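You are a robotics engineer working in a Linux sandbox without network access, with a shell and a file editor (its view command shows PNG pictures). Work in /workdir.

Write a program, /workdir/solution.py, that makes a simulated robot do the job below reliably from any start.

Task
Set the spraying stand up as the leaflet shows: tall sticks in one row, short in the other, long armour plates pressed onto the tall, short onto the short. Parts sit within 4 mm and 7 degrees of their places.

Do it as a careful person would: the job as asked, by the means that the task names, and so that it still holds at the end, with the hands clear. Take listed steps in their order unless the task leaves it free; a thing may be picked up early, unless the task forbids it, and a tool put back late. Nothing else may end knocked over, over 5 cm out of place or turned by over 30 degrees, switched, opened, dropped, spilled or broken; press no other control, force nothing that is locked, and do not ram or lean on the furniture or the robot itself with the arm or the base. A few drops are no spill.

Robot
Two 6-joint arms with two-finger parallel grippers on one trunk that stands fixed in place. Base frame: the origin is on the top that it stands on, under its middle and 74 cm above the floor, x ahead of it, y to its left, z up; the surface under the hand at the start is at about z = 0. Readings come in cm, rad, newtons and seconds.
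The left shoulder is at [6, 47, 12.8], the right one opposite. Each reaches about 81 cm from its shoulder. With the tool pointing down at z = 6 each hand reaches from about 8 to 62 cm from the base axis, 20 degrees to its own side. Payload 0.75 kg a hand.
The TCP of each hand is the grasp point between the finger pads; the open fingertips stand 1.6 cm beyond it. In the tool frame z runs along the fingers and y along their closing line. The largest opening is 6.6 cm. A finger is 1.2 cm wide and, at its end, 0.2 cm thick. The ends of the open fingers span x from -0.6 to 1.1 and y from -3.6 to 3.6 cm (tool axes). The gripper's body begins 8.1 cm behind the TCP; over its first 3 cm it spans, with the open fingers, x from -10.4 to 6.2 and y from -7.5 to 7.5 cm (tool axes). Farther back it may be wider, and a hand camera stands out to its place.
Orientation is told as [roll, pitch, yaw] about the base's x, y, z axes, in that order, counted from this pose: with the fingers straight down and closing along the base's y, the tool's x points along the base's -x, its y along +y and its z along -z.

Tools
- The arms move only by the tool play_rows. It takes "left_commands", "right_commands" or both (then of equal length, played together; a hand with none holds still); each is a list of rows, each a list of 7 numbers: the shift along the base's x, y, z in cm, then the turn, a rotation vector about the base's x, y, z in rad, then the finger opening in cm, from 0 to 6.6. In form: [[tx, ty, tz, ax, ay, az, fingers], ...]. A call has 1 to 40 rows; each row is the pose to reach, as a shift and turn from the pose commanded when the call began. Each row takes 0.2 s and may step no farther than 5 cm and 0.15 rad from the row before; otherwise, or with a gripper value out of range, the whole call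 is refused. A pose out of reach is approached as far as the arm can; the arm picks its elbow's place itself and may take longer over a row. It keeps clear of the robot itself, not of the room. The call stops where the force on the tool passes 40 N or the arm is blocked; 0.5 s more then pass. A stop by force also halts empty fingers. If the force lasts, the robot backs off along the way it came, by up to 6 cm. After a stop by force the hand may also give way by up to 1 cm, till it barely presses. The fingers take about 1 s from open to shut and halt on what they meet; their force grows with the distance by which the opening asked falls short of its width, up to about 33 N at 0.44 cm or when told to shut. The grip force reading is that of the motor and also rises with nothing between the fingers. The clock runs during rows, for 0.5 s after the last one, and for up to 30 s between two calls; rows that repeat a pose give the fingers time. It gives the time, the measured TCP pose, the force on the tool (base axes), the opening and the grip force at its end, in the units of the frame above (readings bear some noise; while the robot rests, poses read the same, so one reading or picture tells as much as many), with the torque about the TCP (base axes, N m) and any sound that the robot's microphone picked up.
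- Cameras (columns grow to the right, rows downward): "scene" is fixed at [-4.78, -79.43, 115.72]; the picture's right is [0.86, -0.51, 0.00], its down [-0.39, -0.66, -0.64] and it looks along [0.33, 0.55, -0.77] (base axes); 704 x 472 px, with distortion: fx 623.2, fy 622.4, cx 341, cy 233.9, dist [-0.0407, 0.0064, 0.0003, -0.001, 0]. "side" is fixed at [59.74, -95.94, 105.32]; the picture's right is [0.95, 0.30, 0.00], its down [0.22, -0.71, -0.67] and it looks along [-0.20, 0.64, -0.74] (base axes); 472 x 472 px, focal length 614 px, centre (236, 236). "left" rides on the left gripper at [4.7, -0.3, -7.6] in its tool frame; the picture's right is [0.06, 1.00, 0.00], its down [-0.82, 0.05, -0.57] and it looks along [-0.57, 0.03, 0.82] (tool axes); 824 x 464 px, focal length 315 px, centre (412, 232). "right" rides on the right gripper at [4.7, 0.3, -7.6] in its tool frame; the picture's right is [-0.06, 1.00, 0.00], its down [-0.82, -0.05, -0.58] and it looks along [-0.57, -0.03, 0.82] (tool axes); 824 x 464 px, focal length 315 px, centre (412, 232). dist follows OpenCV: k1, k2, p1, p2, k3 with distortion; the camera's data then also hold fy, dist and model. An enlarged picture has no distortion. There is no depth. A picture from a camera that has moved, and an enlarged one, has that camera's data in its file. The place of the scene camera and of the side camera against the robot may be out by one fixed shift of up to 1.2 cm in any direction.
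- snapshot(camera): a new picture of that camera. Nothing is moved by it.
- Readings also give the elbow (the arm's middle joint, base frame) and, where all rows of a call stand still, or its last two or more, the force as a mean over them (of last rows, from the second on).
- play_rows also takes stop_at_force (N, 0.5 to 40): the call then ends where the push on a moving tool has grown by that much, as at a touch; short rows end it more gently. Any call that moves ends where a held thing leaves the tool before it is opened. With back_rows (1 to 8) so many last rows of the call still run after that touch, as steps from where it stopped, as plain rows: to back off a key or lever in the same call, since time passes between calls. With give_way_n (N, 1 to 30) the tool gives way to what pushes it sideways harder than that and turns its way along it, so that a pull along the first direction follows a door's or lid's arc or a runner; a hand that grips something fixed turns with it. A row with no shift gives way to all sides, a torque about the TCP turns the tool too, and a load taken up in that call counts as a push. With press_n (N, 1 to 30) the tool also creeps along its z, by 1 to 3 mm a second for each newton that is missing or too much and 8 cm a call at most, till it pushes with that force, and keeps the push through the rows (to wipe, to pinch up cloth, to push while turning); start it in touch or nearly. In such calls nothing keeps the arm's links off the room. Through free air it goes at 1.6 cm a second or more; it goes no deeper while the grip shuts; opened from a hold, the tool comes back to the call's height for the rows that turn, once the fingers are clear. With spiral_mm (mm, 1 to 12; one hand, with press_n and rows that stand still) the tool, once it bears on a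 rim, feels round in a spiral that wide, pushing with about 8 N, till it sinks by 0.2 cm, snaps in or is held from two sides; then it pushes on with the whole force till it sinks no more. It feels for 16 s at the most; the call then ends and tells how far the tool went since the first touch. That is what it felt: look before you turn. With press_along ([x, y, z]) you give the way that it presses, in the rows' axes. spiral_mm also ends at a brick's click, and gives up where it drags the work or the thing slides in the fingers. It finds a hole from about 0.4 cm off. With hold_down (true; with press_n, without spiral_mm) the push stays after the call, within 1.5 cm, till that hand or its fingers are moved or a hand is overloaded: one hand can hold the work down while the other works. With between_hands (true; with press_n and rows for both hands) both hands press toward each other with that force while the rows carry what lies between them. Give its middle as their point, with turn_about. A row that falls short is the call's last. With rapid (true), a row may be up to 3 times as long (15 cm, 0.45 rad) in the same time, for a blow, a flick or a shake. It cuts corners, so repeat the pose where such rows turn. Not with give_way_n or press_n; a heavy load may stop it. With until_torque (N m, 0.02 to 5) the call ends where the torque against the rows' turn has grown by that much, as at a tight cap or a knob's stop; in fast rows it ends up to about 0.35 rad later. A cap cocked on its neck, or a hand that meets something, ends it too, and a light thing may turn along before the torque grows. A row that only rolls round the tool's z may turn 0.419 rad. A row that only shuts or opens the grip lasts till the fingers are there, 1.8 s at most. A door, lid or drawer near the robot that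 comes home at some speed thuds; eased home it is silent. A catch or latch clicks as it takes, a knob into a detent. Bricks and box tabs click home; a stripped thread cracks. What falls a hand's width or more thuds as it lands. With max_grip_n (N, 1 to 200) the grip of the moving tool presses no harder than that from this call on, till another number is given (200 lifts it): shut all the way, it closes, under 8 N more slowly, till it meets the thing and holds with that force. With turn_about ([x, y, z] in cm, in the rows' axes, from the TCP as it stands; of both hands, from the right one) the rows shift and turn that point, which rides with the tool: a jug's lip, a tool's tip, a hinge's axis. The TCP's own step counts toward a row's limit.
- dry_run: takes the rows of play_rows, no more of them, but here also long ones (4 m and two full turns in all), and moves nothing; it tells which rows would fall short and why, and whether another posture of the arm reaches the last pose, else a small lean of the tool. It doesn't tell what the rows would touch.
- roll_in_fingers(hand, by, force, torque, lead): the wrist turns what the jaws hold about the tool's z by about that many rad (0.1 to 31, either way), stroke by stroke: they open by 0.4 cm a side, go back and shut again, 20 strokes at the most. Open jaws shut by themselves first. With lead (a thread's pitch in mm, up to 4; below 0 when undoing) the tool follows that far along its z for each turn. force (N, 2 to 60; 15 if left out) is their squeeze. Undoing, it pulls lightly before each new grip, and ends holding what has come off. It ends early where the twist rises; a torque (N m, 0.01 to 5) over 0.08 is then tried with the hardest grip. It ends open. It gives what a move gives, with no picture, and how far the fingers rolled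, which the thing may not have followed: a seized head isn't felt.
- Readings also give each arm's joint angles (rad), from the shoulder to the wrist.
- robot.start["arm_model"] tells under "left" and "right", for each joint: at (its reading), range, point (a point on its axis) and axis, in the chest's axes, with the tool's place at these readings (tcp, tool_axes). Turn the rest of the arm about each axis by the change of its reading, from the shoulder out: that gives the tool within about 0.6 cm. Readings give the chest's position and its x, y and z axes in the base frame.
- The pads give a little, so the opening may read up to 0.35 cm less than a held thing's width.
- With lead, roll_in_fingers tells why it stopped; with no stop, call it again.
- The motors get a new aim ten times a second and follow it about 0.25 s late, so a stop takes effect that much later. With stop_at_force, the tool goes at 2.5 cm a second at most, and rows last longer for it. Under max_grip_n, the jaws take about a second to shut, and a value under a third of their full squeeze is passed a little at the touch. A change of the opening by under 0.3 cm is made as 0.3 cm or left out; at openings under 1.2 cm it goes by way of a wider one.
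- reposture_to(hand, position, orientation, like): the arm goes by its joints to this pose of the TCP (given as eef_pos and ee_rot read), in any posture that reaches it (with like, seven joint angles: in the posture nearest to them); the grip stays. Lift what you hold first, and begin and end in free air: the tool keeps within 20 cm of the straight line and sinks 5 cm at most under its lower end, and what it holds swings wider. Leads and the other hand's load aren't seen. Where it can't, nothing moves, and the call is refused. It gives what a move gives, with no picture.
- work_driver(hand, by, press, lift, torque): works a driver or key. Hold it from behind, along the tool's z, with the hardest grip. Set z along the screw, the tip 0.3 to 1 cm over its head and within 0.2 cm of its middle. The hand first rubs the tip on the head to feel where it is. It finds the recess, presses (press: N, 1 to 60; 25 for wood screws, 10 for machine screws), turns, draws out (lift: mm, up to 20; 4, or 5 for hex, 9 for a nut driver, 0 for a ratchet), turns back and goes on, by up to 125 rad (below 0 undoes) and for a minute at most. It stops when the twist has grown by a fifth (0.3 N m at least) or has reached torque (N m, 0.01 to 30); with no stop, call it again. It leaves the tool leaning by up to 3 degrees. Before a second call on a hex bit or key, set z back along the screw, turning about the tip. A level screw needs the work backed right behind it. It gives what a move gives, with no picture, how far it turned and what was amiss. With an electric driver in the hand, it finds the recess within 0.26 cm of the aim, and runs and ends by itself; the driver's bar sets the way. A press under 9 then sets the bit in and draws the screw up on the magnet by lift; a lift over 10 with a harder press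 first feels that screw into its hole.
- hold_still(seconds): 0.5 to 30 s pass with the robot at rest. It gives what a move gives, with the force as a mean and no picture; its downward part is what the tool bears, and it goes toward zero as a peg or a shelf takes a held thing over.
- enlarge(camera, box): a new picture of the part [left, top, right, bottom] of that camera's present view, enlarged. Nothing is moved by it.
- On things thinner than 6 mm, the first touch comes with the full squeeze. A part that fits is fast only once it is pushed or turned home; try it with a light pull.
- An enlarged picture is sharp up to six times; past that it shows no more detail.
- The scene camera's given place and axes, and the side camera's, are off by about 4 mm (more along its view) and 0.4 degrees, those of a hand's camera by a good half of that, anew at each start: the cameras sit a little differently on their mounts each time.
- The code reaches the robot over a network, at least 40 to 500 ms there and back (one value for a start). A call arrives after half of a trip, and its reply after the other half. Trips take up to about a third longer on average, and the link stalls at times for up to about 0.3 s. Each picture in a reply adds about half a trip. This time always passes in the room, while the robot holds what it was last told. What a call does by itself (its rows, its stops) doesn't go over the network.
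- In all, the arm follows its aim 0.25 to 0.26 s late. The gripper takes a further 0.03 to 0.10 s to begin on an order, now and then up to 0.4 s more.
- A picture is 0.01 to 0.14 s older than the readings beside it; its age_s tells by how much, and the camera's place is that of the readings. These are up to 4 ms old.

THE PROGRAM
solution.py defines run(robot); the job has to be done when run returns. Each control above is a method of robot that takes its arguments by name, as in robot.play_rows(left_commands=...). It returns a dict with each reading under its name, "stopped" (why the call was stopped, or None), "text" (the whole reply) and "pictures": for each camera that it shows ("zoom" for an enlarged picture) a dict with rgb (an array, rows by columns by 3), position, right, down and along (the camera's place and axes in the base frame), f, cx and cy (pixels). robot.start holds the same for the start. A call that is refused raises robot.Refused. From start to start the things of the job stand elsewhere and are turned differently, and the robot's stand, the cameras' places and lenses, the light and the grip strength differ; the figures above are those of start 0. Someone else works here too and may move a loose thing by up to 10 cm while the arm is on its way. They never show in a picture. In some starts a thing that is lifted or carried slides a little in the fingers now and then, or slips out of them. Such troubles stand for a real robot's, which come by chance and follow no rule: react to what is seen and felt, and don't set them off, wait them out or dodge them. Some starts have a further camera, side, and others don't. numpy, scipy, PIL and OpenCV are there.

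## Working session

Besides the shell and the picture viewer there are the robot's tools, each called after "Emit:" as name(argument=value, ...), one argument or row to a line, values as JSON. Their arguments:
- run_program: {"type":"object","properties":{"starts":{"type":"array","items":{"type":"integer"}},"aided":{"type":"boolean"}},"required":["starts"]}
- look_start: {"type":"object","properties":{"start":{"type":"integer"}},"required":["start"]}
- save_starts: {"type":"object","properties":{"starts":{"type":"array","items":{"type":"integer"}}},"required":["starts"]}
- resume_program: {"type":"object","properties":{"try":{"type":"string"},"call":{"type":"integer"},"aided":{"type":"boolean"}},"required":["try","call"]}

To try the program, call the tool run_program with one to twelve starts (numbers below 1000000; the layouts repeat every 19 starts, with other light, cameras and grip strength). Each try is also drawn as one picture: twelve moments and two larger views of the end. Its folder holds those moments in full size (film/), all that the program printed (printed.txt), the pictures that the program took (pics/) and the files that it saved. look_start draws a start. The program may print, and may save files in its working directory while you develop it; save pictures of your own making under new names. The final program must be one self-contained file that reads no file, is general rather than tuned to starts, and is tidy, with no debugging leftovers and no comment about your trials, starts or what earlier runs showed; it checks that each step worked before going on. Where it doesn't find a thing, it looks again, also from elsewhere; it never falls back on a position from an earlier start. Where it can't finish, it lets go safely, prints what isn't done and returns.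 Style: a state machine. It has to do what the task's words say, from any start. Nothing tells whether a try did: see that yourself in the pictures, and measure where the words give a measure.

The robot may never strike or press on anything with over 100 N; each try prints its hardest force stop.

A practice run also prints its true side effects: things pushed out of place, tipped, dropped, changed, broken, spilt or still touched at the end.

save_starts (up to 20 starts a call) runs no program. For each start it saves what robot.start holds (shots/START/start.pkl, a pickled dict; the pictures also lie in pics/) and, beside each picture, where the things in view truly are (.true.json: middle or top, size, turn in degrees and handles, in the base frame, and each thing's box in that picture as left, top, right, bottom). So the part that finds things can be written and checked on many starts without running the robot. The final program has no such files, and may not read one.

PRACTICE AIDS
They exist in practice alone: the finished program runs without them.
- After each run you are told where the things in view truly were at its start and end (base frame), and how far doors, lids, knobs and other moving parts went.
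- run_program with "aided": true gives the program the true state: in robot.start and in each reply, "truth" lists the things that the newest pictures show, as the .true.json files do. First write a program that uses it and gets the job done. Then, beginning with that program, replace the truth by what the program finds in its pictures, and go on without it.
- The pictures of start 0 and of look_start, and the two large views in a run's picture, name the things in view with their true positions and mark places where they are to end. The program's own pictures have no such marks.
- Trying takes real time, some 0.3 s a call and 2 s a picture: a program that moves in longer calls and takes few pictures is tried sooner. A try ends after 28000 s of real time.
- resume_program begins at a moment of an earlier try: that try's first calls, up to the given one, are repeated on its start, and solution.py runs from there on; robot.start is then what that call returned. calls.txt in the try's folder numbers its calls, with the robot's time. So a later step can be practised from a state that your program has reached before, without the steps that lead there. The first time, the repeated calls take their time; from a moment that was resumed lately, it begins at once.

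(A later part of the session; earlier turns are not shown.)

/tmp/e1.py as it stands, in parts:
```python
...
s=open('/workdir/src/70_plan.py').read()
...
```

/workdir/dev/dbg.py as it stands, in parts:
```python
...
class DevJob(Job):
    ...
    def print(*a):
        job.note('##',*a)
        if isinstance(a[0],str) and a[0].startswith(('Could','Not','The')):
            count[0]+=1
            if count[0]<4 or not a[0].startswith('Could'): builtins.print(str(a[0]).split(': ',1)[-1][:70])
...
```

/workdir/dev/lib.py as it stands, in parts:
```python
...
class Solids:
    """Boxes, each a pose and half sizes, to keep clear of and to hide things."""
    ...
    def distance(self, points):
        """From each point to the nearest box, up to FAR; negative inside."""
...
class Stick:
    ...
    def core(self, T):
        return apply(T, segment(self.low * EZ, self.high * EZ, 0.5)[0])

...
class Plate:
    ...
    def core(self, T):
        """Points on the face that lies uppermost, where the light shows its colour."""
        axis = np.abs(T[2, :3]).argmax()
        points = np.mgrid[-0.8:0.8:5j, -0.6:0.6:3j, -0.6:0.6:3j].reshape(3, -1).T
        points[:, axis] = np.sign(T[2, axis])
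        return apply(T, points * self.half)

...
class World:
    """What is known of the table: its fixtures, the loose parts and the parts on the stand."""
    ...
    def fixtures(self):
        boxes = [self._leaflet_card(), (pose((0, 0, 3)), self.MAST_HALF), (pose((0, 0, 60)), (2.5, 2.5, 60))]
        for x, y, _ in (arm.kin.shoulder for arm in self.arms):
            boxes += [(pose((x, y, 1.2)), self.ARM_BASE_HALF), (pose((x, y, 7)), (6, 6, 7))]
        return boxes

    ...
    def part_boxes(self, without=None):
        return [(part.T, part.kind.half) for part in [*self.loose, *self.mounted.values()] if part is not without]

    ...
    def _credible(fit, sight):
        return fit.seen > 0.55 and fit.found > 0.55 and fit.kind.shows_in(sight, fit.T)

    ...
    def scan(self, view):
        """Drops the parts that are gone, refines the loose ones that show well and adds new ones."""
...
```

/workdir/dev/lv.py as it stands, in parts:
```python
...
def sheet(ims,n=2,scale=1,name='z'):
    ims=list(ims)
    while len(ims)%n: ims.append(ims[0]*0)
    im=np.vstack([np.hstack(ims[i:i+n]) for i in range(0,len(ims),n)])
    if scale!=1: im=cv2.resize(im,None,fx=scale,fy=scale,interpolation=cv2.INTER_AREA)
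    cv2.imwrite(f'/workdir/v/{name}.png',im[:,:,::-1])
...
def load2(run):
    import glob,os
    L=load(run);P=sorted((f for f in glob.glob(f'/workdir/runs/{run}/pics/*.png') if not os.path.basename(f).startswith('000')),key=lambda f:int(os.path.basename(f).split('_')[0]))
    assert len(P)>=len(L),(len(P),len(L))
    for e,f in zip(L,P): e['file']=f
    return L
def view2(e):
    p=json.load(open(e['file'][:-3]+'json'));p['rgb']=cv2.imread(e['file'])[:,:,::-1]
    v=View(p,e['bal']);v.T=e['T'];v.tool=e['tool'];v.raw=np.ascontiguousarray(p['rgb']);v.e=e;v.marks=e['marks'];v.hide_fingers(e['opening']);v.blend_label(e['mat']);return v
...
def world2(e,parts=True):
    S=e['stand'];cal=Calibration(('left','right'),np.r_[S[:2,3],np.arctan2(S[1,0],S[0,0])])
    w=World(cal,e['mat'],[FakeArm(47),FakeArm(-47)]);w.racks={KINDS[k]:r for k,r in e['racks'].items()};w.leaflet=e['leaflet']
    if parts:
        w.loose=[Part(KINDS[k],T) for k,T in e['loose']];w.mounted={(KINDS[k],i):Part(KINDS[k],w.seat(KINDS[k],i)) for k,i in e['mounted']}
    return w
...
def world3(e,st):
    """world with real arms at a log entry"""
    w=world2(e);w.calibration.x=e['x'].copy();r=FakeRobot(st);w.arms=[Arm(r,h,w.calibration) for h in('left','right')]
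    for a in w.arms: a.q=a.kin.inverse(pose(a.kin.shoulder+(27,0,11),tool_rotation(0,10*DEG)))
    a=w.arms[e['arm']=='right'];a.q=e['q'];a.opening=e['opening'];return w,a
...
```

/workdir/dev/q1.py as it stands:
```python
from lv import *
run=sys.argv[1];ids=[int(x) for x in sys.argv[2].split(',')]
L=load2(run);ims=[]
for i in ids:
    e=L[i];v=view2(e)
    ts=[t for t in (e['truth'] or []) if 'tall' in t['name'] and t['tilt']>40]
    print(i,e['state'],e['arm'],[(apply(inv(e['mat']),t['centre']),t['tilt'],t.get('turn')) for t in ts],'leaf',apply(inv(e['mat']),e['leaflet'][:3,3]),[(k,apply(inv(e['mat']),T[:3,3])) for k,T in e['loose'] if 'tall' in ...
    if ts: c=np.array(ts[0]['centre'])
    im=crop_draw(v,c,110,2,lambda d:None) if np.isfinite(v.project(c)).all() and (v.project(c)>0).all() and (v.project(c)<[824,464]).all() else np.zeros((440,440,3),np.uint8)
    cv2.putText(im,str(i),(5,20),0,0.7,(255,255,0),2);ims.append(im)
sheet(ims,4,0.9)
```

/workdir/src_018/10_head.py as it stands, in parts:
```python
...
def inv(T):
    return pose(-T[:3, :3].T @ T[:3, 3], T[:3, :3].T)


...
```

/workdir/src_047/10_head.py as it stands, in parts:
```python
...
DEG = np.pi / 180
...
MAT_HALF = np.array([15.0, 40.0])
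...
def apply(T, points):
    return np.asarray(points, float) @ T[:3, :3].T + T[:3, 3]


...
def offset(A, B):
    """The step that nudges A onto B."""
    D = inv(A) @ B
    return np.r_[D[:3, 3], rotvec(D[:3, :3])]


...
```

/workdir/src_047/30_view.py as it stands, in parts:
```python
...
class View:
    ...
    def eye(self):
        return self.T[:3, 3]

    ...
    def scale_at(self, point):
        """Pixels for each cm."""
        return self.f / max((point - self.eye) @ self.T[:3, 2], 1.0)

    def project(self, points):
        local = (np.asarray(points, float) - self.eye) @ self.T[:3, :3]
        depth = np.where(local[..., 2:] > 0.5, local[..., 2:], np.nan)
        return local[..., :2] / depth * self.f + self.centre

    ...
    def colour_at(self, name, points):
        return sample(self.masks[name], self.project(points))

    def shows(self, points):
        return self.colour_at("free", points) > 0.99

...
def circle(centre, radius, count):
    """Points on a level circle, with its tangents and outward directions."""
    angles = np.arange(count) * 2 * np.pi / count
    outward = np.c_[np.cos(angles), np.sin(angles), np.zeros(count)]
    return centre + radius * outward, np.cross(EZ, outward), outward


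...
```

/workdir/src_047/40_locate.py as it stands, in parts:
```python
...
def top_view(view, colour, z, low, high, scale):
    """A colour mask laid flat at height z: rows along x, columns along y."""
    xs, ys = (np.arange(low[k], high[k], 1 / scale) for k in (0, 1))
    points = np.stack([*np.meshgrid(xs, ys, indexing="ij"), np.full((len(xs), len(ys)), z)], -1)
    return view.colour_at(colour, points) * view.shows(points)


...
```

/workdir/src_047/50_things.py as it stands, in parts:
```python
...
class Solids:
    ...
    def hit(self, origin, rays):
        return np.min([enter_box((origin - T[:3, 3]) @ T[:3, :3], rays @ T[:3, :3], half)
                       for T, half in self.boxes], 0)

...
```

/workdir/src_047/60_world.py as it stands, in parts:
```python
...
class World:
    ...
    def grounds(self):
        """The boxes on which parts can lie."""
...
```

View /workdir/v/z.png

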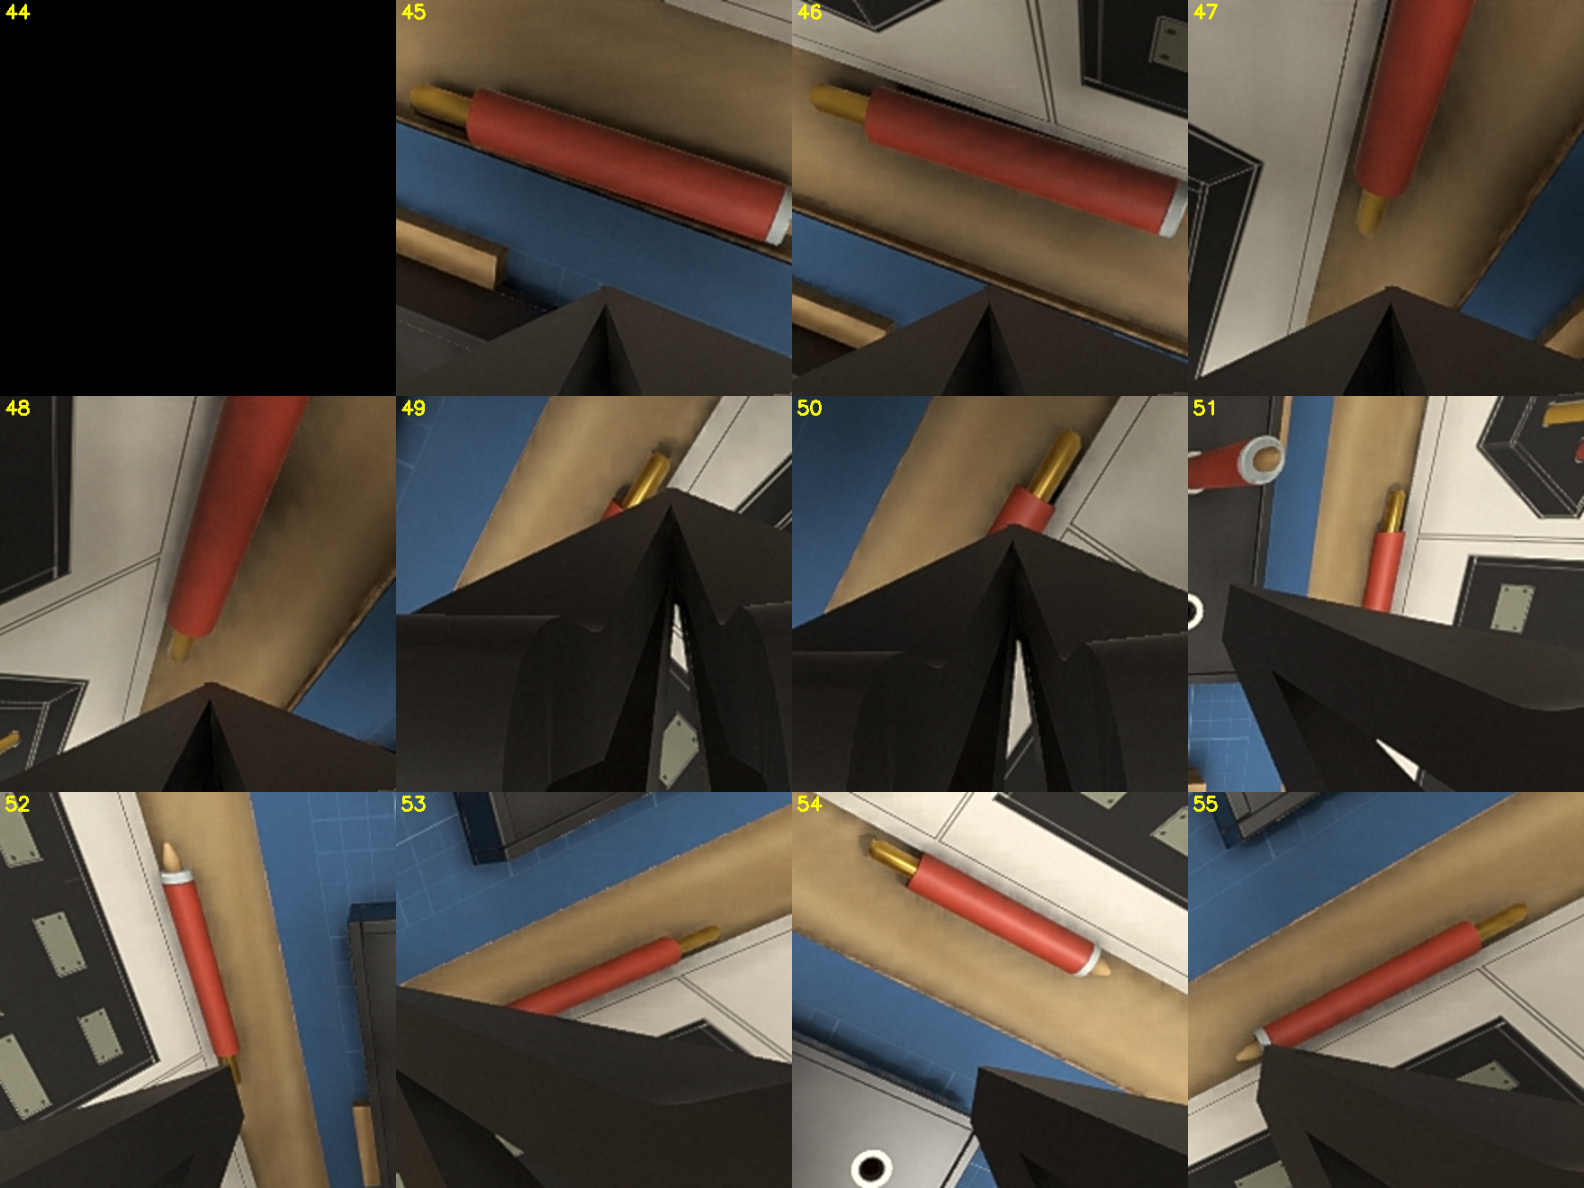

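```bash
cd /workdir/dev; grep -n LEAFLET ../src/10_head.py; cat > q2.py <<'EOF'
from lv import *
import lib
run=sys.argv[1];ids=[int(x) for x in sys.argv[2].split(',')]
L=load2(run)
print({t['name'] for e in L for t in e['truth']})
print([t for t in L[ids[0]]['truth'] if 'leaf' in t['name']])
old=World._add
def add(s,fit,sight,mount=None):
    print('  add',fit.kind.name,apply(inv(s.mat),fit.T[:3,3]),fit.T[:3,2],'seen %.2f found %.2f'%(fit.seen,fit.found),'dist',Solids(s.part_boxes()+s.fixtures()).distance(fit.kind.core(fit.T)).min().round(2),s._credible(fit,sight))
    old(s,fit,sight,mount)
World._add=add
for i in ids:
    e=L[i];v=view2(e);w,a=world3(e,int(run.split('start')[1]));print(i);w.scan(v)
    print(apply(inv(e['mat']),e['leaflet'][:3,3]), np.degrees(offset(e['mat'],e['leaflet'])[5]))
EOF
python q2.py 047_start26 52,54,55; python q1.py 047_start19 76,77,79,80,81,82,84,85,86,87,88,89
```

```text
41:LEAFLET_WIDTH, LEAFLET_LENGTH, LEAFLET_SLOPE = 42.5, 28.0, 56 * DEG
{'short bent armour plate', 'long bent armour plate', 'short painting stick', 'tall painting stick'}
[]
52
  add tall stick [18.36 -8.69  0.6 ] [-0.01 -1.   -0.  ] seen 0.67 found 0.97 dist -0.12 True
[18.33 -0.33  0.  ] -0.9999999999999998
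54
  add tall stick [18.36 -8.6   0.6 ] [-0.01 -1.   -0.  ] seen 0.62 found 0.95 dist -0.12 True
  add long plate [ 14.23 -13.9    1.7 ] [1. 0. 0.] seen 0.30 found 0.82 dist 4.03 False
[18.33 -0.33  0.  ] -0.9999999999999998
55
  add tall stick [18.4  -8.66  0.6 ] [-0.01 -1.   -0.  ] seen 0.67 found 0.97 dist -0.15 True
  add short plate [  2.21 -43.6    1.5 ] [ 0.99 -0.1  -0.  ] seen 0.88 found 0.06 dist 3.76 False
  add short plate [ 11.42 -10.29   4.7 ] [ 0.98 -0.2   0.01] seen 0.68 found 0.60 dist 6.71 False
[18.33 -0.33  0.  ] -0.9999999999999998
76 SHOVE right [(array([15.7 ,  0.46,  0.6 ]), 90, None)] leaf [18.02  1.84  0.  ] [('tall stick', array([16.27,  1.04,  0.58]))]
77 RECOVER right [(array([15.7 ,  0.46,  0.6 ]), 90, None)] leaf [18.02  1.84  0.  ] []
79 SHOVE right [(array([15.7 ,  0.46,  0.6 ]), 90, None)] leaf [18.02  1.84  0.  ] [('tall stick', array([16.28,  1.04,  0.59]))]
80 SHOVE right [(array([15.82,  2.26,  0.6 ]), 90, None)] leaf [18.02  1.84  0.  ] []
81 SHOVE right [(array([15.82,  2.26,  0.6 ]), 90, None)] leaf [18.02  1.84  0.  ] [('tall stick', array([16.32,  2.87,  0.59]))]
82 SHOVE right [(array([15.73,  3.66,  0.6 ]), 90, None)] leaf [18.02  1.84  0.  ] []
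84 SHOVE right [(array([15.73,  3.66,  0.6 ]), 90, None)] leaf [18.02  1.84  0.  ] [('tall stick', array([16.23,  4.48,  0.6 ]))]
85 SHOVE right [(array([16.14,  4.46,  0.6 ]), 90, None)] leaf [18.02  1.84  0.  ] []
86 SHOVE left [(array([16.14,  4.46,  0.6 ]), 90, None)] leaf [18.02  1.84  0.  ] [('tall stick', array([16.67,  5.  ,  0.59]))]
87 SHOVE left [(array([17.24,  4.65,  0.6 ]), 90, None)] leaf [18.02  1.84  0.  ] []
88 SEARCH left [(array([17.24,  4.65,  0.6 ]), 90, None)] leaf [18.02  1.84  0.  ] []
89 SEARCH left [(array([17.24,  4.65,  0.6 ]), 90, None)] leaf [18.02  1.84  0.  ] []
```

View /workdir/v/z.png

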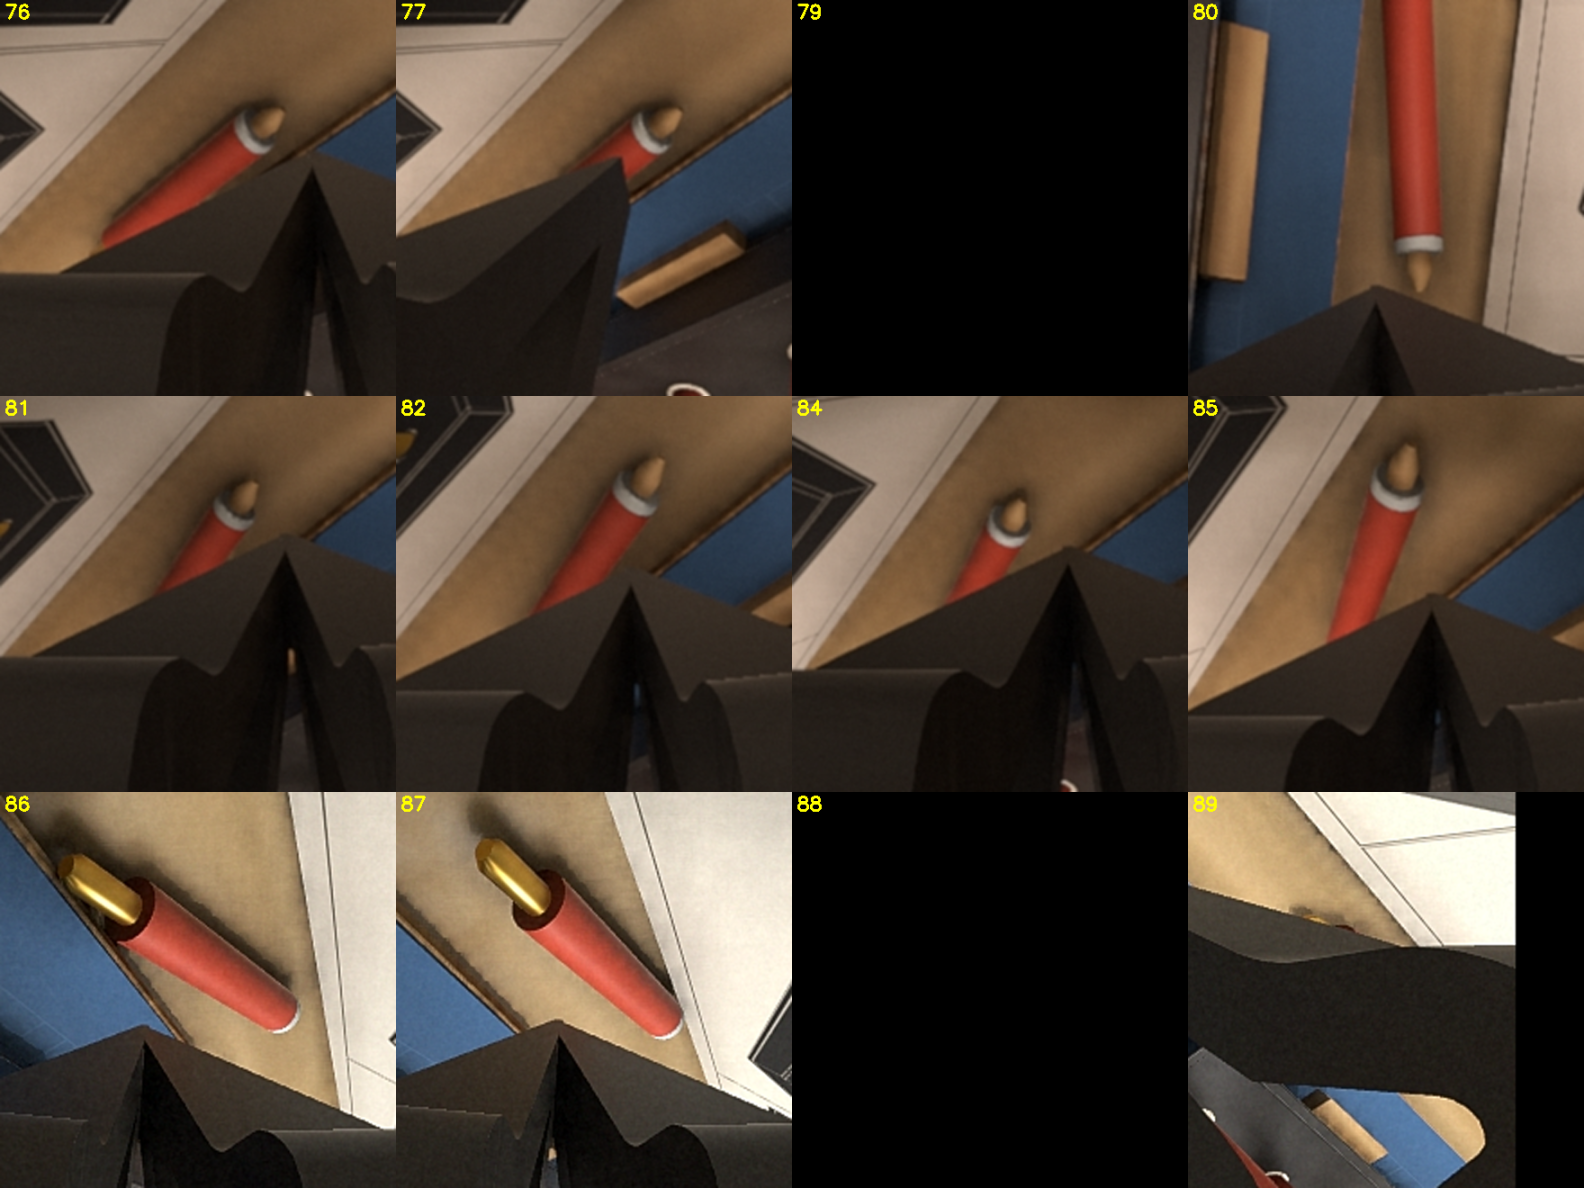

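```bash
cd /workdir/dev; cat > q3.py <<'EOF'
from lv import *
ims=[]
for run,ids in (('047_start26',[46,47,52,54,55,56]),('047_start19',[76,80,86,87,90,91])):
  L=load2(run)
  for i in ids:
    e=L[i];v=view2(e);im=v.raw.copy();F=e['leaflet']
    for (x,z),col in (((0,0),(255,0,0)),((0,0.5),(0,255,0)),((1,0),(255,0,255)),((1,1),(0,255,255))):
        P=apply(F,np.c_[np.full(85,x),np.linspace(-21.25,21.25,85),np.full(85,z)])
        for p in v.project(P):
            if np.isfinite(p).all() and np.abs(p).max()<2000: cv2.circle(im,tuple(p.round().astype(int)),1,col,-1)
    cv2.putText(im,f'{run[-2:]} {i} eye{apply(inv(F),v.eye).round(0)}',(5,20),0,0.7,(255,255,0),2);ims.append(im[:380,80:740])
sheet(ims[:6],2,1.2,'z');sheet(ims[6:],2,1.2,'z2')
EOF
python q3.py
```

```text
(no output)
```

View /workdir/v/z.png

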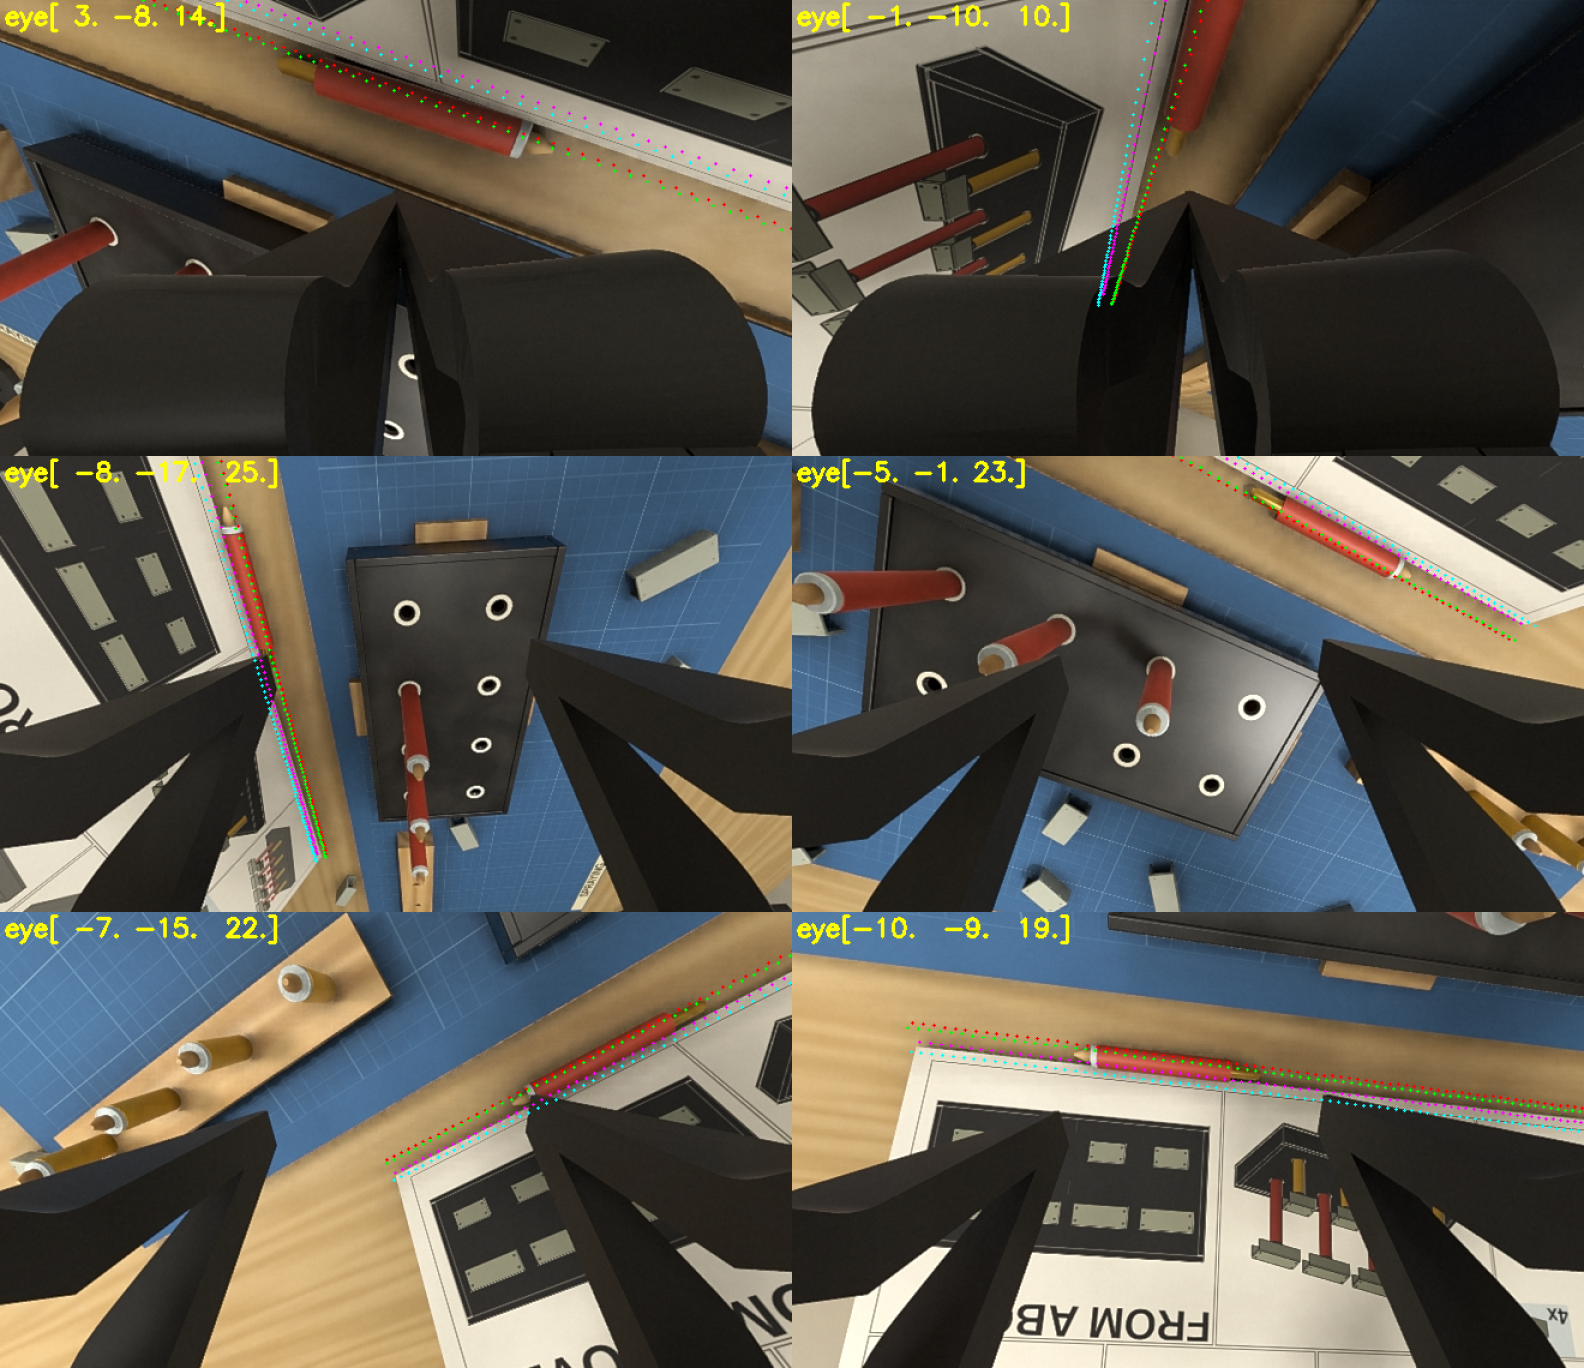

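```bash
cd /workdir/dev; cat > q4.py <<'EOF'
# triangulate the leaflet's lower edge: for each view, the plane through the eye and the seen edge
from lv import *
for run in sys.argv[1:]:
    L=load2(run);rows=[]
    for i,e in enumerate(L):
        if e['leaflet'] is None or not e['marks']: continue
        F=L[-1]['leaflet'];eye=apply(inv(F),e['T'][:3,3])
        if abs(eye[1])>25 or eye[0]<-22: continue
        v=view2(e);w=world2(e)
        xs=np.arange(-1.5,3,0.05)
        for y in np.arange(-18,19,3.):
            P=apply(F,np.c_[xs,np.full(len(xs),y),np.full(len(xs),0.9)])
            if not v.shows(P).all() or v.scale_at(P[0])<12: continue
            if (Solids(w.part_boxes()+w.grounds()[2:]).hit(v.eye,P-v.eye)<1).any(): continue
            g=v.colour_at('grey',P);wd=v.colour_at('wood',P)
            if wd[:10].mean()<0.8 or v.colour_at('red',P).max()>0.2: continue
            k=np.argmax(g>0.5)
            if g[k]<=0.5 or g[k:k+6].mean()<0.7: continue
            rows.append((y,(eye[0]-xs[k])/(eye[2]-0.9),xs[k]))
    R=np.array(rows)
    if len(R)<10: print(run,len(R));continue
    # seen x on level .9 = x0 + k*y - (z0-.9)*slope
    A=np.c_[np.ones(len(R)),R[:,0],-R[:,1]];wt=np.ones(len(R))
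    for _ in range(8):
        c=np.linalg.lstsq(A*wt[:,None],R[:,2]*wt,rcond=None)[0];r=R[:,2]-A@c;wt=1/np.sqrt(1+(r/0.1)**2)
    print(run,len(R),'x %.2f yaw %.2f z %.2f'%(c[0],c[1]/DEG,0.9+c[2]),'mad %.2f'%np.median(np.abs(r)),'slopes',np.percentile(R[:,1],[5,95]),'foot',apply(inv(L[-1]['mat']),F[:3,3]))
EOF
python q4.py 047_start19 047_start26 047_start33 047_start21 047_start23 047_start24 047_start27 047_start29 047_start31 047_start34 047_start36; python q1.py 047_start33 37,38,39,40,41,42,43,44; sed -n 25,75p ../src/10_head.py
```

```text
047_start19 145 x 1.07 yaw -0.68 z 0.35 mad 0.06 slopes [-2.13 -0.05] foot [18.02  1.84  0.  ]
047_start26 201 x 0.69 yaw -1.06 z 0.38 mad 0.12 slopes [-0.95 -0.21] foot [18.33 -0.33  0.  ]
047_start33 39 x 1.13 yaw 2.00 z 0.37 mad 0.02 slopes [-1.03 -0.13] foot [18.34 -1.17  0.  ]
047_start21 57 x -0.15 yaw 0.21 z 0.46 mad 0.03 slopes [-1.01 -0.17] foot [18.67 -9.    0.  ]
047_start23 50 x 0.12 yaw -0.20 z 0.33 mad 0.03 slopes [-0.97 -0.38] foot [18.33  0.33  0.  ]
047_start24 65 x -0.18 yaw 0.47 z 0.45 mad 0.02 slopes [-2.09 -0.16] foot [19.67 -0.5   0.  ]
047_start27 48 x -0.09 yaw 0.56 z 0.37 mad 0.04 slopes [-1.01  0.12] foot [18.67 -5.    0.  ]
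047_start29 75 x 0.12 yaw -0.13 z 0.36 mad 0.02 slopes [-0.81 -0.24] foot [18.33 -5.33  0.  ]
047_start31 69 x 1.01 yaw -1.92 z 0.28 mad 0.31 slopes [-1.84 -0.12] foot [17.67 -1.33  0.  ]
047_start34 54 x 1.93 yaw -0.00 z -1.40 mad 0.13 slopes [-1.08 -0.45] foot [18.68 -1.84  0.  ]
047_start36 93 x -0.09 yaw 0.25 z 0.48 mad 0.02 slopes [-2.09  0.13] foot [17.67  5.67  0.  ]
37 CHECK left [(array([16.38,  2.24,  0.6 ]), 90, None)] leaf [18.34 -1.17  0.  ] [('tall stick', array([16.02,  2.24,  0.59]))]
38 SHOVE right [(array([16.38,  2.24,  0.6 ]), 90, None)] leaf [18.34 -1.17  0.  ] [('tall stick', array([16.02,  2.24,  0.59]))]
39 SHOVE right [(array([16.66,  4.15,  0.6 ]), 90, None)] leaf [18.34 -1.17  0.  ] []
40 SHOVE right [(array([16.66,  4.15,  0.6 ]), 90, None)] leaf [18.34 -1.17  0.  ] [('tall stick', array([16.37,  4.33,  0.6 ]))]
41 SHOVE right [(array([17.55,  5.95,  0.6 ]), 90, None)] leaf [18.34 -1.17  0.  ] []
42 RECOVER right [(array([17.55,  5.95,  0.6 ]), 90, None)] leaf [18.34 -1.17  0.  ] []
43 RECOVER right [(array([17.55,  5.95,  0.6 ]), 90, None)] leaf [18.34 -1.17  0.  ] []
44 RECOVER right [(array([17.55,  5.95,  0.6 ]), 90, None)] leaf [18.34 -1.17  0.  ] []
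CORNERS = np.array(list(itertools.product((-1, 1), repeat=3)))
LATTICE = np.mgrid[-1:1:9j, -1:1:5j, -1:1:9j].reshape(3, -1).T

# Sizes of the things on the table.
MAT_HALF = np.array([15.0, 40.0])
MAT_TOP = 0.8
GRID_STEP = 5.0
GRID_MARGIN = 2.0
LABEL = np.array([[x, y, MAT_TOP] for x in (-15.1, -13.2) for y in (21.5, 37.7)])
STAND_HALF = np.array([5.8, 11.3])
STAND_TOP = 3.2
HOLE_PITCH = 5.4
RING_RADIUS = 0.78
RACK_HALF = np.array([1.8, 10.0, 0.95])
RACK_TOP = 2.7
RACK_HOLES = np.array([[0, y, RACK_HALF[2]] for y in (-7.5, -2.5, 2.5, 7.5)])
LEAFLET_WIDTH, LEAFLET_LENGTH, LEAFLET_SLOPE = 42.5, 28.0, 56 * DEG
HOLES = np.array([[row * HOLE_PITCH / 2, col * HOLE_PITCH / 2, STAND_TOP]
                  for row in (1, -1) for col in (-3, -1, 1, 3)])


class Trouble(Exception):
    """A step did not work; the state machine decides what to do about it."""


# ---------------------------------------------------------------- geometry

def unit(v):
    v = np.asarray(v, float)
    return v / np.maximum(np.linalg.norm(v, axis=-1, keepdims=True), 1e-12)


def rot(vector):
    return Rotation.from_rotvec(vector).as_matrix()


def rotvec(matrix):
    return Rotation.from_matrix(matrix).as_rotvec()


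def pose(position=(0, 0, 0), rotation=None):
    T = np.eye(4)
    T[:3, 3] = position
    if rotation is not None:
        T[:3, :3] = rotation
    return T


def flat_pose(x, y, yaw, z=0.0):
    return pose((x, y, z), rot(EZ * yaw))
```

View /workdir/v/z.png

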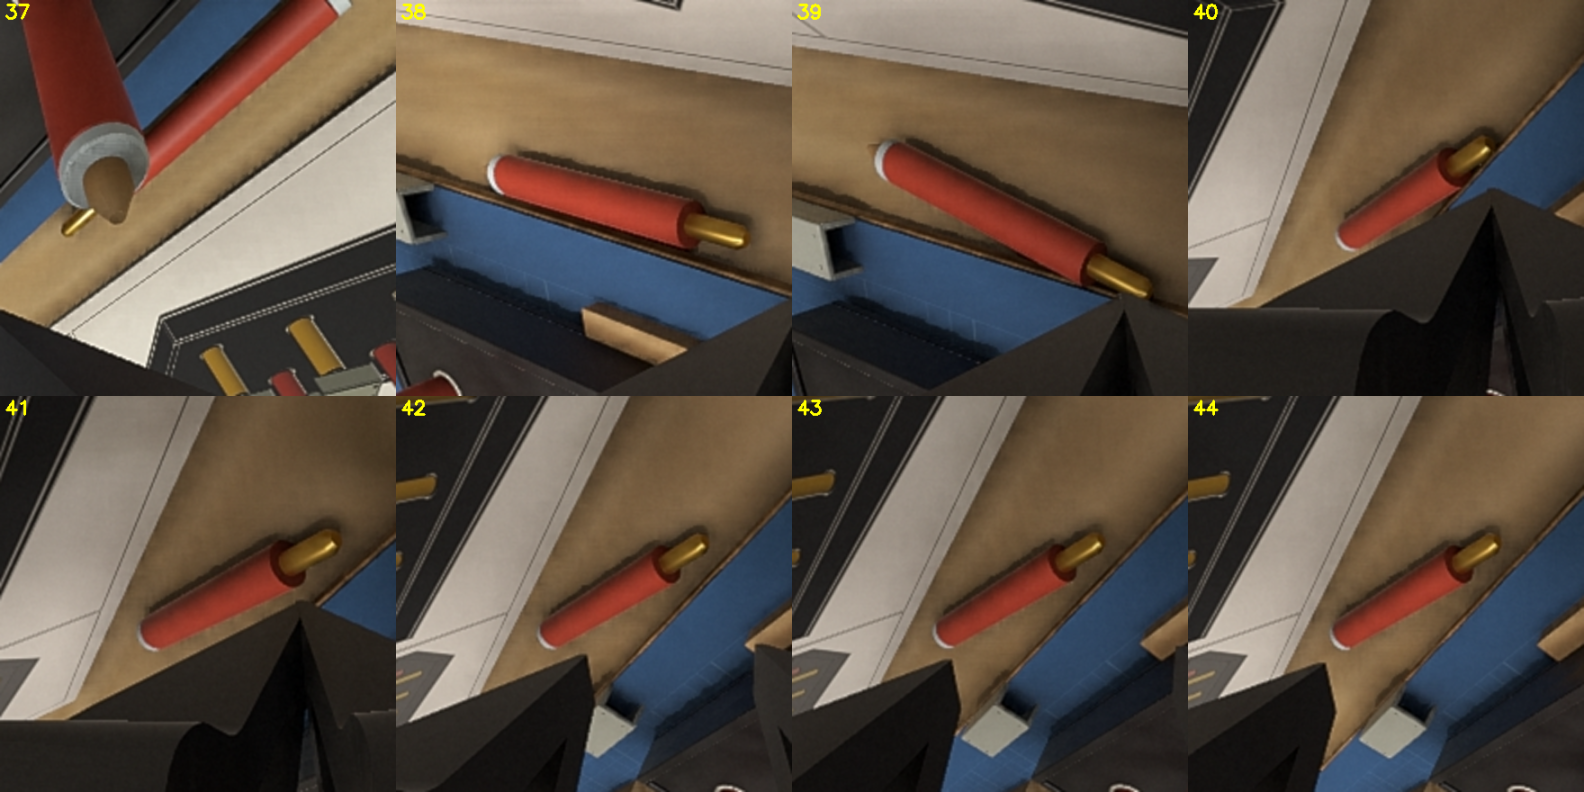

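```bash
cd /workdir/dev; grep -n "def match_shape" -A28 ../src/*.py | cut -d- -f3- ; grep -n "def top_view" -A14 ../src/*.py | cut -d- -f3-; cat > q5.py <<'EOF'
from lv import *
ims=[]
for run in sys.argv[1:]:
    L=load2(run);mat=L[0]['mat'];views=[view2(e) for e in L if e['state']=='ORIENT' and e['marks']]
    scale=6;low, high = mat[:2, 3] + [MAT_HALF[0] - 3, -35], mat[:2, 3] + [MAT_HALF[0] + 12, 35]
    paper, wood, blue, free = (sum(top_view(view, name, 0.3, low, high, scale) for view in views) for name in ("grey", "wood", "mat", "free"))
    contrast = (paper - 3 * wood - 3 * blue).clip(-free, free) / (free + 0.3)
    im=np.hstack([np.dstack([contrast*127+128]*3),np.dstack([wood,paper,blue])*40]).clip(0,255).astype(np.uint8)
    im=cv2.resize(im,None,fx=2,fy=2,interpolation=cv2.INTER_NEAREST)
    F=L[-1]['leaflet']
    for p in (apply(F,np.c_[np.zeros(40),np.linspace(-21.25,21.25,40),np.zeros(40)])[:,:2]-low)*scale*2:
        cv2.circle(im,(int(p[1]),int(p[0])),1,(255,0,0),-1)
    cv2.putText(im,run,(5,20),0,0.7,(255,255,0),2);ims.append(im)
sheet(ims,1,0.95)
EOF
python q5.py 047_start19 047_start26 047_start33 047_start31 047_start23 047_start24
```

```text
../src/40_locate.py:36:def match_shape(contrast, low, scale, reach, yaws, shape):
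    """The flat pose at which a shape, given as weights by x and y, best matches a top view; None if it is poor."""
    cells = np.moveaxis(np.mgrid[-reach[0] * scale:reach[0] * scale + 1, -reach[1] * scale:reach[1] * scale + 1], 0, -1)
    best = (0.3, None)
    for yaw in yaws:
        kernel = shape(*np.moveaxis(cells / scale @ rot(EZ * yaw)[:2, :2], -1, 0))
        scores = cv2.filter2D(contrast, -1, kernel / np.abs(kernel).sum(), borderType=cv2.BORDER_CONSTANT)
        if scores.max() > best[0]:
            cell = np.array(np.unravel_index(scores.argmax(), scores.shape))
            best = scores.max(), flat_pose(*low + cell / scale, yaw)
    return best[1]


def find_mat(views):
    """The mat's pose, or None."""
    scale, low, high = 2, np.array([-15.0, -90.0]), np.array([90.0, 90.0])
    blue, wood, free = (sum(top_view(view, name, MAT_TOP, low, high, scale) for view in views)
                        for name in ("mat", "wood", "free"))

    def shape(x, y):
        beyond = np.maximum(np.abs(x) - MAT_HALF[0], np.abs(y) - MAT_HALF[1])
        return np.clip(-beyond * scale, -1, 1) * (beyond < 4)

    contrast = (blue - wood) / np.maximum(free, 1)
    return match_shape(contrast, low, scale, (50, 50), np.arange(-45, 45.1, 0.5) * DEG, shape)


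def find_stand(views, mat):
    """x, y and yaw of the stand from its white rings, or None."""
../src/40_locate.py:3:def top_view(view, colour, z, low, high, scale):
    """A colour mask laid flat at height z: rows along x, columns along y."""
    xs, ys = (np.arange(low[k], high[k], 1 / scale) for k in (0, 1))
    points = np.stack([*np.meshgrid(xs, ys, indexing="ij"), np.full((len(xs), len(ys)), z)], -1)
    return view.colour_at(colour, points) * view.shows(points)


def mat_border(step):
    corners = np.c_[np.array([[1, 1], [-1, 1], [-1, -1], [1, -1]]) * MAT_HALF, np.full(4, MAT_TOP)]
    points, tangents = stacked(segment(corners[k - 1], corners[k], step) for k in range(4))
    return points, tangents, np.cross(tangents, EZ)


def mat_grid():
    x1, y1 = MAT_HALF - GRID_MARGIN
```

View /workdir/v/z.png

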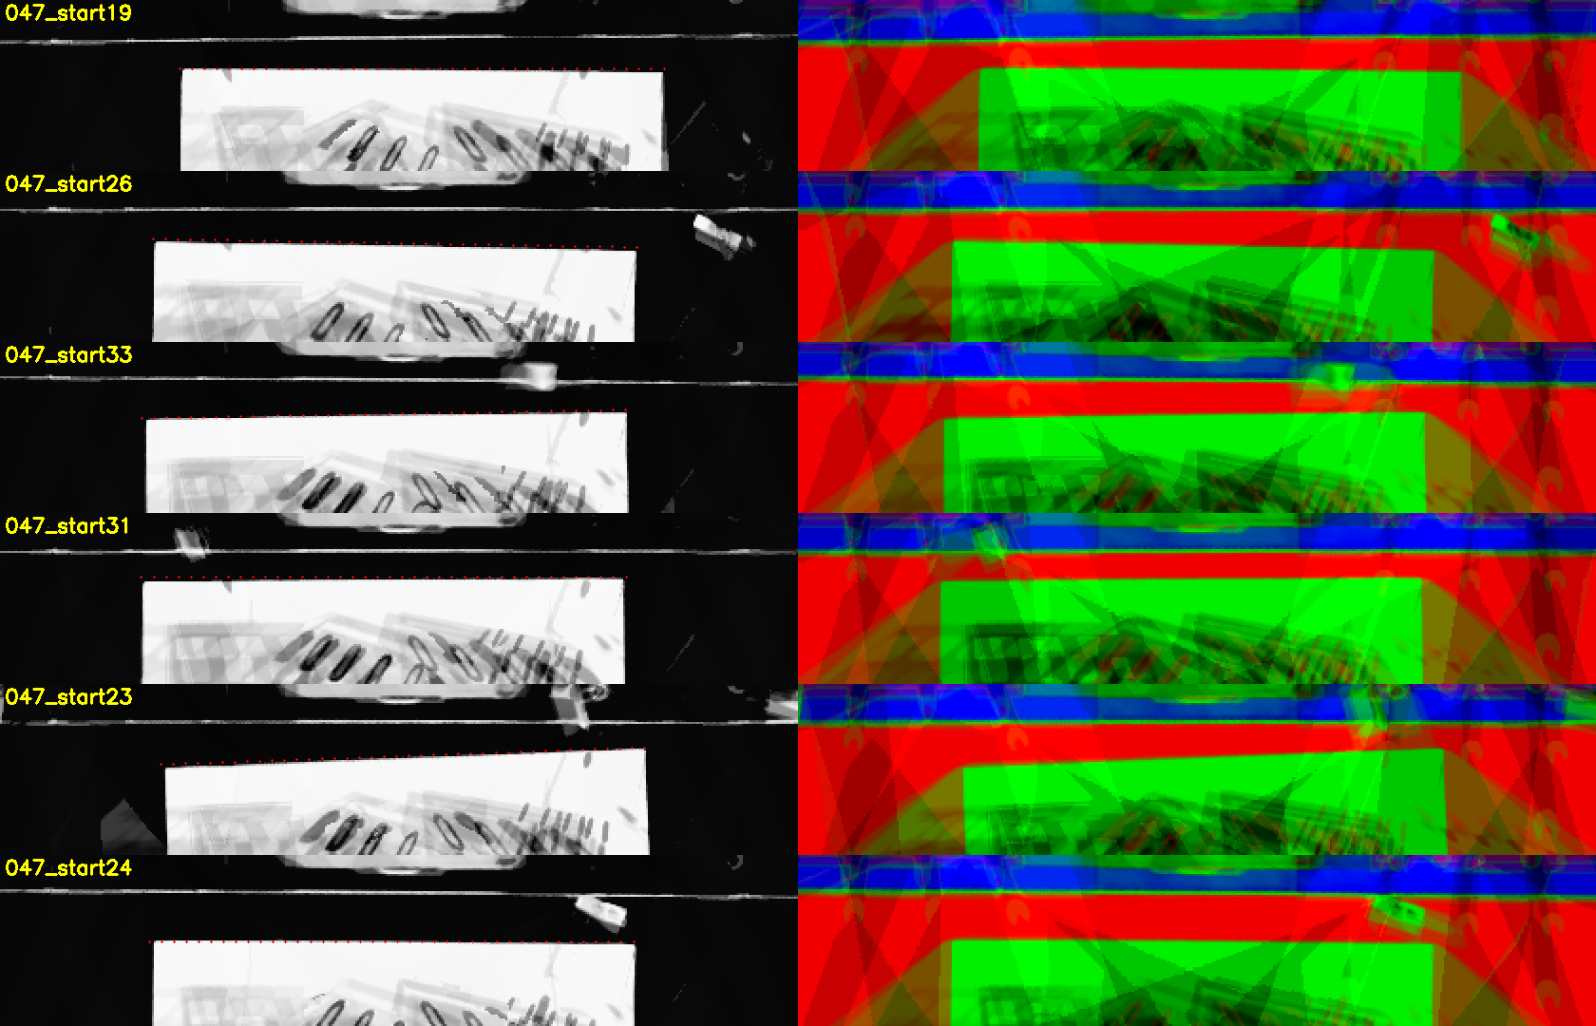

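```bash
cd /workdir/dev; cat > q6.py <<'EOF'
from lv import *
for run in sys.argv[1:]:
    L=load2(run);out=[]
    for i,e in enumerate(L):
        if not e['marks']: continue
        F=L[-1]['leaflet'];eye=apply(inv(F),e['T'][:3,3])
        if abs(eye[1])>35 or eye[0]<-28: continue
        v=view2(e);w=world2(e);rows=[]
        xs=np.arange(-1.5,3.5,0.05)
        for y in np.arange(-20,21,2.):
            P=apply(F,np.c_[xs,np.full(len(xs),y),np.full(len(xs),0.38)])
            if not v.shows(P).all() or v.scale_at(P[0])<9: continue
            if (Solids(w.part_boxes()+w.grounds()[2:]).hit(v.eye,P-v.eye)<1).any(): continue
            g=v.colour_at('grey',P);wd=v.colour_at('wood',P)
            if wd[:10].mean()<0.8 or v.colour_at('red',P).max()>0.2: continue
            k=np.argmax(g>0.5)
            if g[k]<=0.5 or g[k:k+6].mean()<0.7: continue
            rows.append((y,xs[k]))
        if len(rows)>1: R=np.array(rows);out.append(f"{i}{e['state'][:3]}:{np.median(R[:,1]):.1f}")
    print(run,' '.join(out if len(out)<45 else out[:45]+['…']+out[-3:]))
EOF
python q6.py 047_start19 047_start26 047_start33 047_start31 047_start34
```

```text
047_start19 3ORI:0.2 5ORI:0.2 9ORI:-0.0 11ORI:-0.0 12APP:0.3 13GRI:0.4 14CAR:0.4 15ALI:0.4 19APP:0.4 20GRI:0.5 21CAR:0.4 25CHE:0.3 26APP:0.3 27GRI:0.4 28CAR:0.4 29ALI:0.4 33CHE:0.3 34APP:0.3 35GRI:0.4 36CAR:0.4 37ALI:0.3 41CHE:0.3 42APP:0.3 43GRI:0.4 44CAR:0.4 45ALI:0.1 50ALI:1.0 51ALI:1.0 52INS:1.0 53CHE:1.0 54APP:1.0 55GRI:0.9 56CAR:1.0 62APP:0.8 63GRI:0.9 65ALI:0.9 66ALI:0.9 68CHE:1.0 69APP:1.0 70GRI:1.0 71CAR:0.9 72ALI:1.2 73ALI:1.2 74INS:1.2 75CHE:1.2 … 133SEA:1.1 134SEA:1.0 135SEA:0.9
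047_start26 3ORI:0.2 5ORI:0.2 9ORI:0.1 11ORI:0.1 12APP:0.4 15ALI:0.1 16CHE:0.5 17APP:0.3 18GRI:0.3 20ALI:0.4 21ALI:0.4 22ALI:0.4 23INS:0.4 24CHE:0.4 28ALI:0.5 29ALI:0.5 30INS:0.5 31CHE:0.5 35ALI:0.5 37INS:0.5 38CHE:0.5 39SEA:0.3 40SEA:0.5 46SHO:0.5 49SHO:0.6 50SHO:0.8 51SEA:0.7 52SEA:0.6 53SEA:0.8 54SEA:0.9 55SEA:0.8 56SEA:0.9 57SEA:0.7 58SEA:0.8 59SEA:0.6 60SEA:0.7 61SEA:1.0 62SHO:0.8 63SHO:0.8 64SEA:0.9 65SEA:1.0 66SEA:0.7 67SEA:0.7 68SEA:0.9 69SEA:0.8 … 125SEA:0.9 126SEA:1.2 129SEA:1.1
047_start33 3ORI:0.1 5ORI:0.1 9ORI:0.0 11ORI:0.0 15ALI:0.0 16CHE:1.3 20ALI:1.6 21ALI:1.7 22INS:1.8 23CHE:1.6 31APP:1.8 34ALI:1.0 35ALI:1.0 36INS:1.1 37CHE:0.5 40SHO:1.2 43REC:0.5 44REC:0.5
047_start31 3ORI:0.0 5ORI:-0.0 9ORI:0.2 11ORI:0.2 14CAR:0.3 20ALI:-0.0 21ALI:0.0 22ALI:-0.0 23INS:0.1 24CHE:0.0 36ALI:0.1 37ALI:0.1 38INS:0.1 39CHE:0.1 40SHO:0.2 41SHO:1.1 42SEA:1.0 43SEA:1.0 44SEA:0.9 45SEA:1.0 46SEA:1.0 47SEA:1.0 52SEA:0.7 57SEA:1.1 59SEA:0.9 61SEA:0.9 65SEA:1.1 68SEA:1.0 84ALI:1.3 85ALI:1.3 86INS:1.3 87CHE:1.2
047_start34 3ORI:-0.0 5ORI:-0.0 9ORI:0.1 11ORI:0.1 12APP:0.2 13GRI:0.3 15ALI:0.0 20ALI:0.1 21ALI:0.1 22INS:0.2 23CHE:0.2 27ALI:0.1 28ALI:0.2 29INS:0.2 30CHE:0.2 34ALI:0.2 35ALI:0.2 36ALI:0.2 37INS:0.2 47ALI:1.0 48ALI:1.0 49ALI:1.0 50INS:1.0 51CHE:1.0
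```

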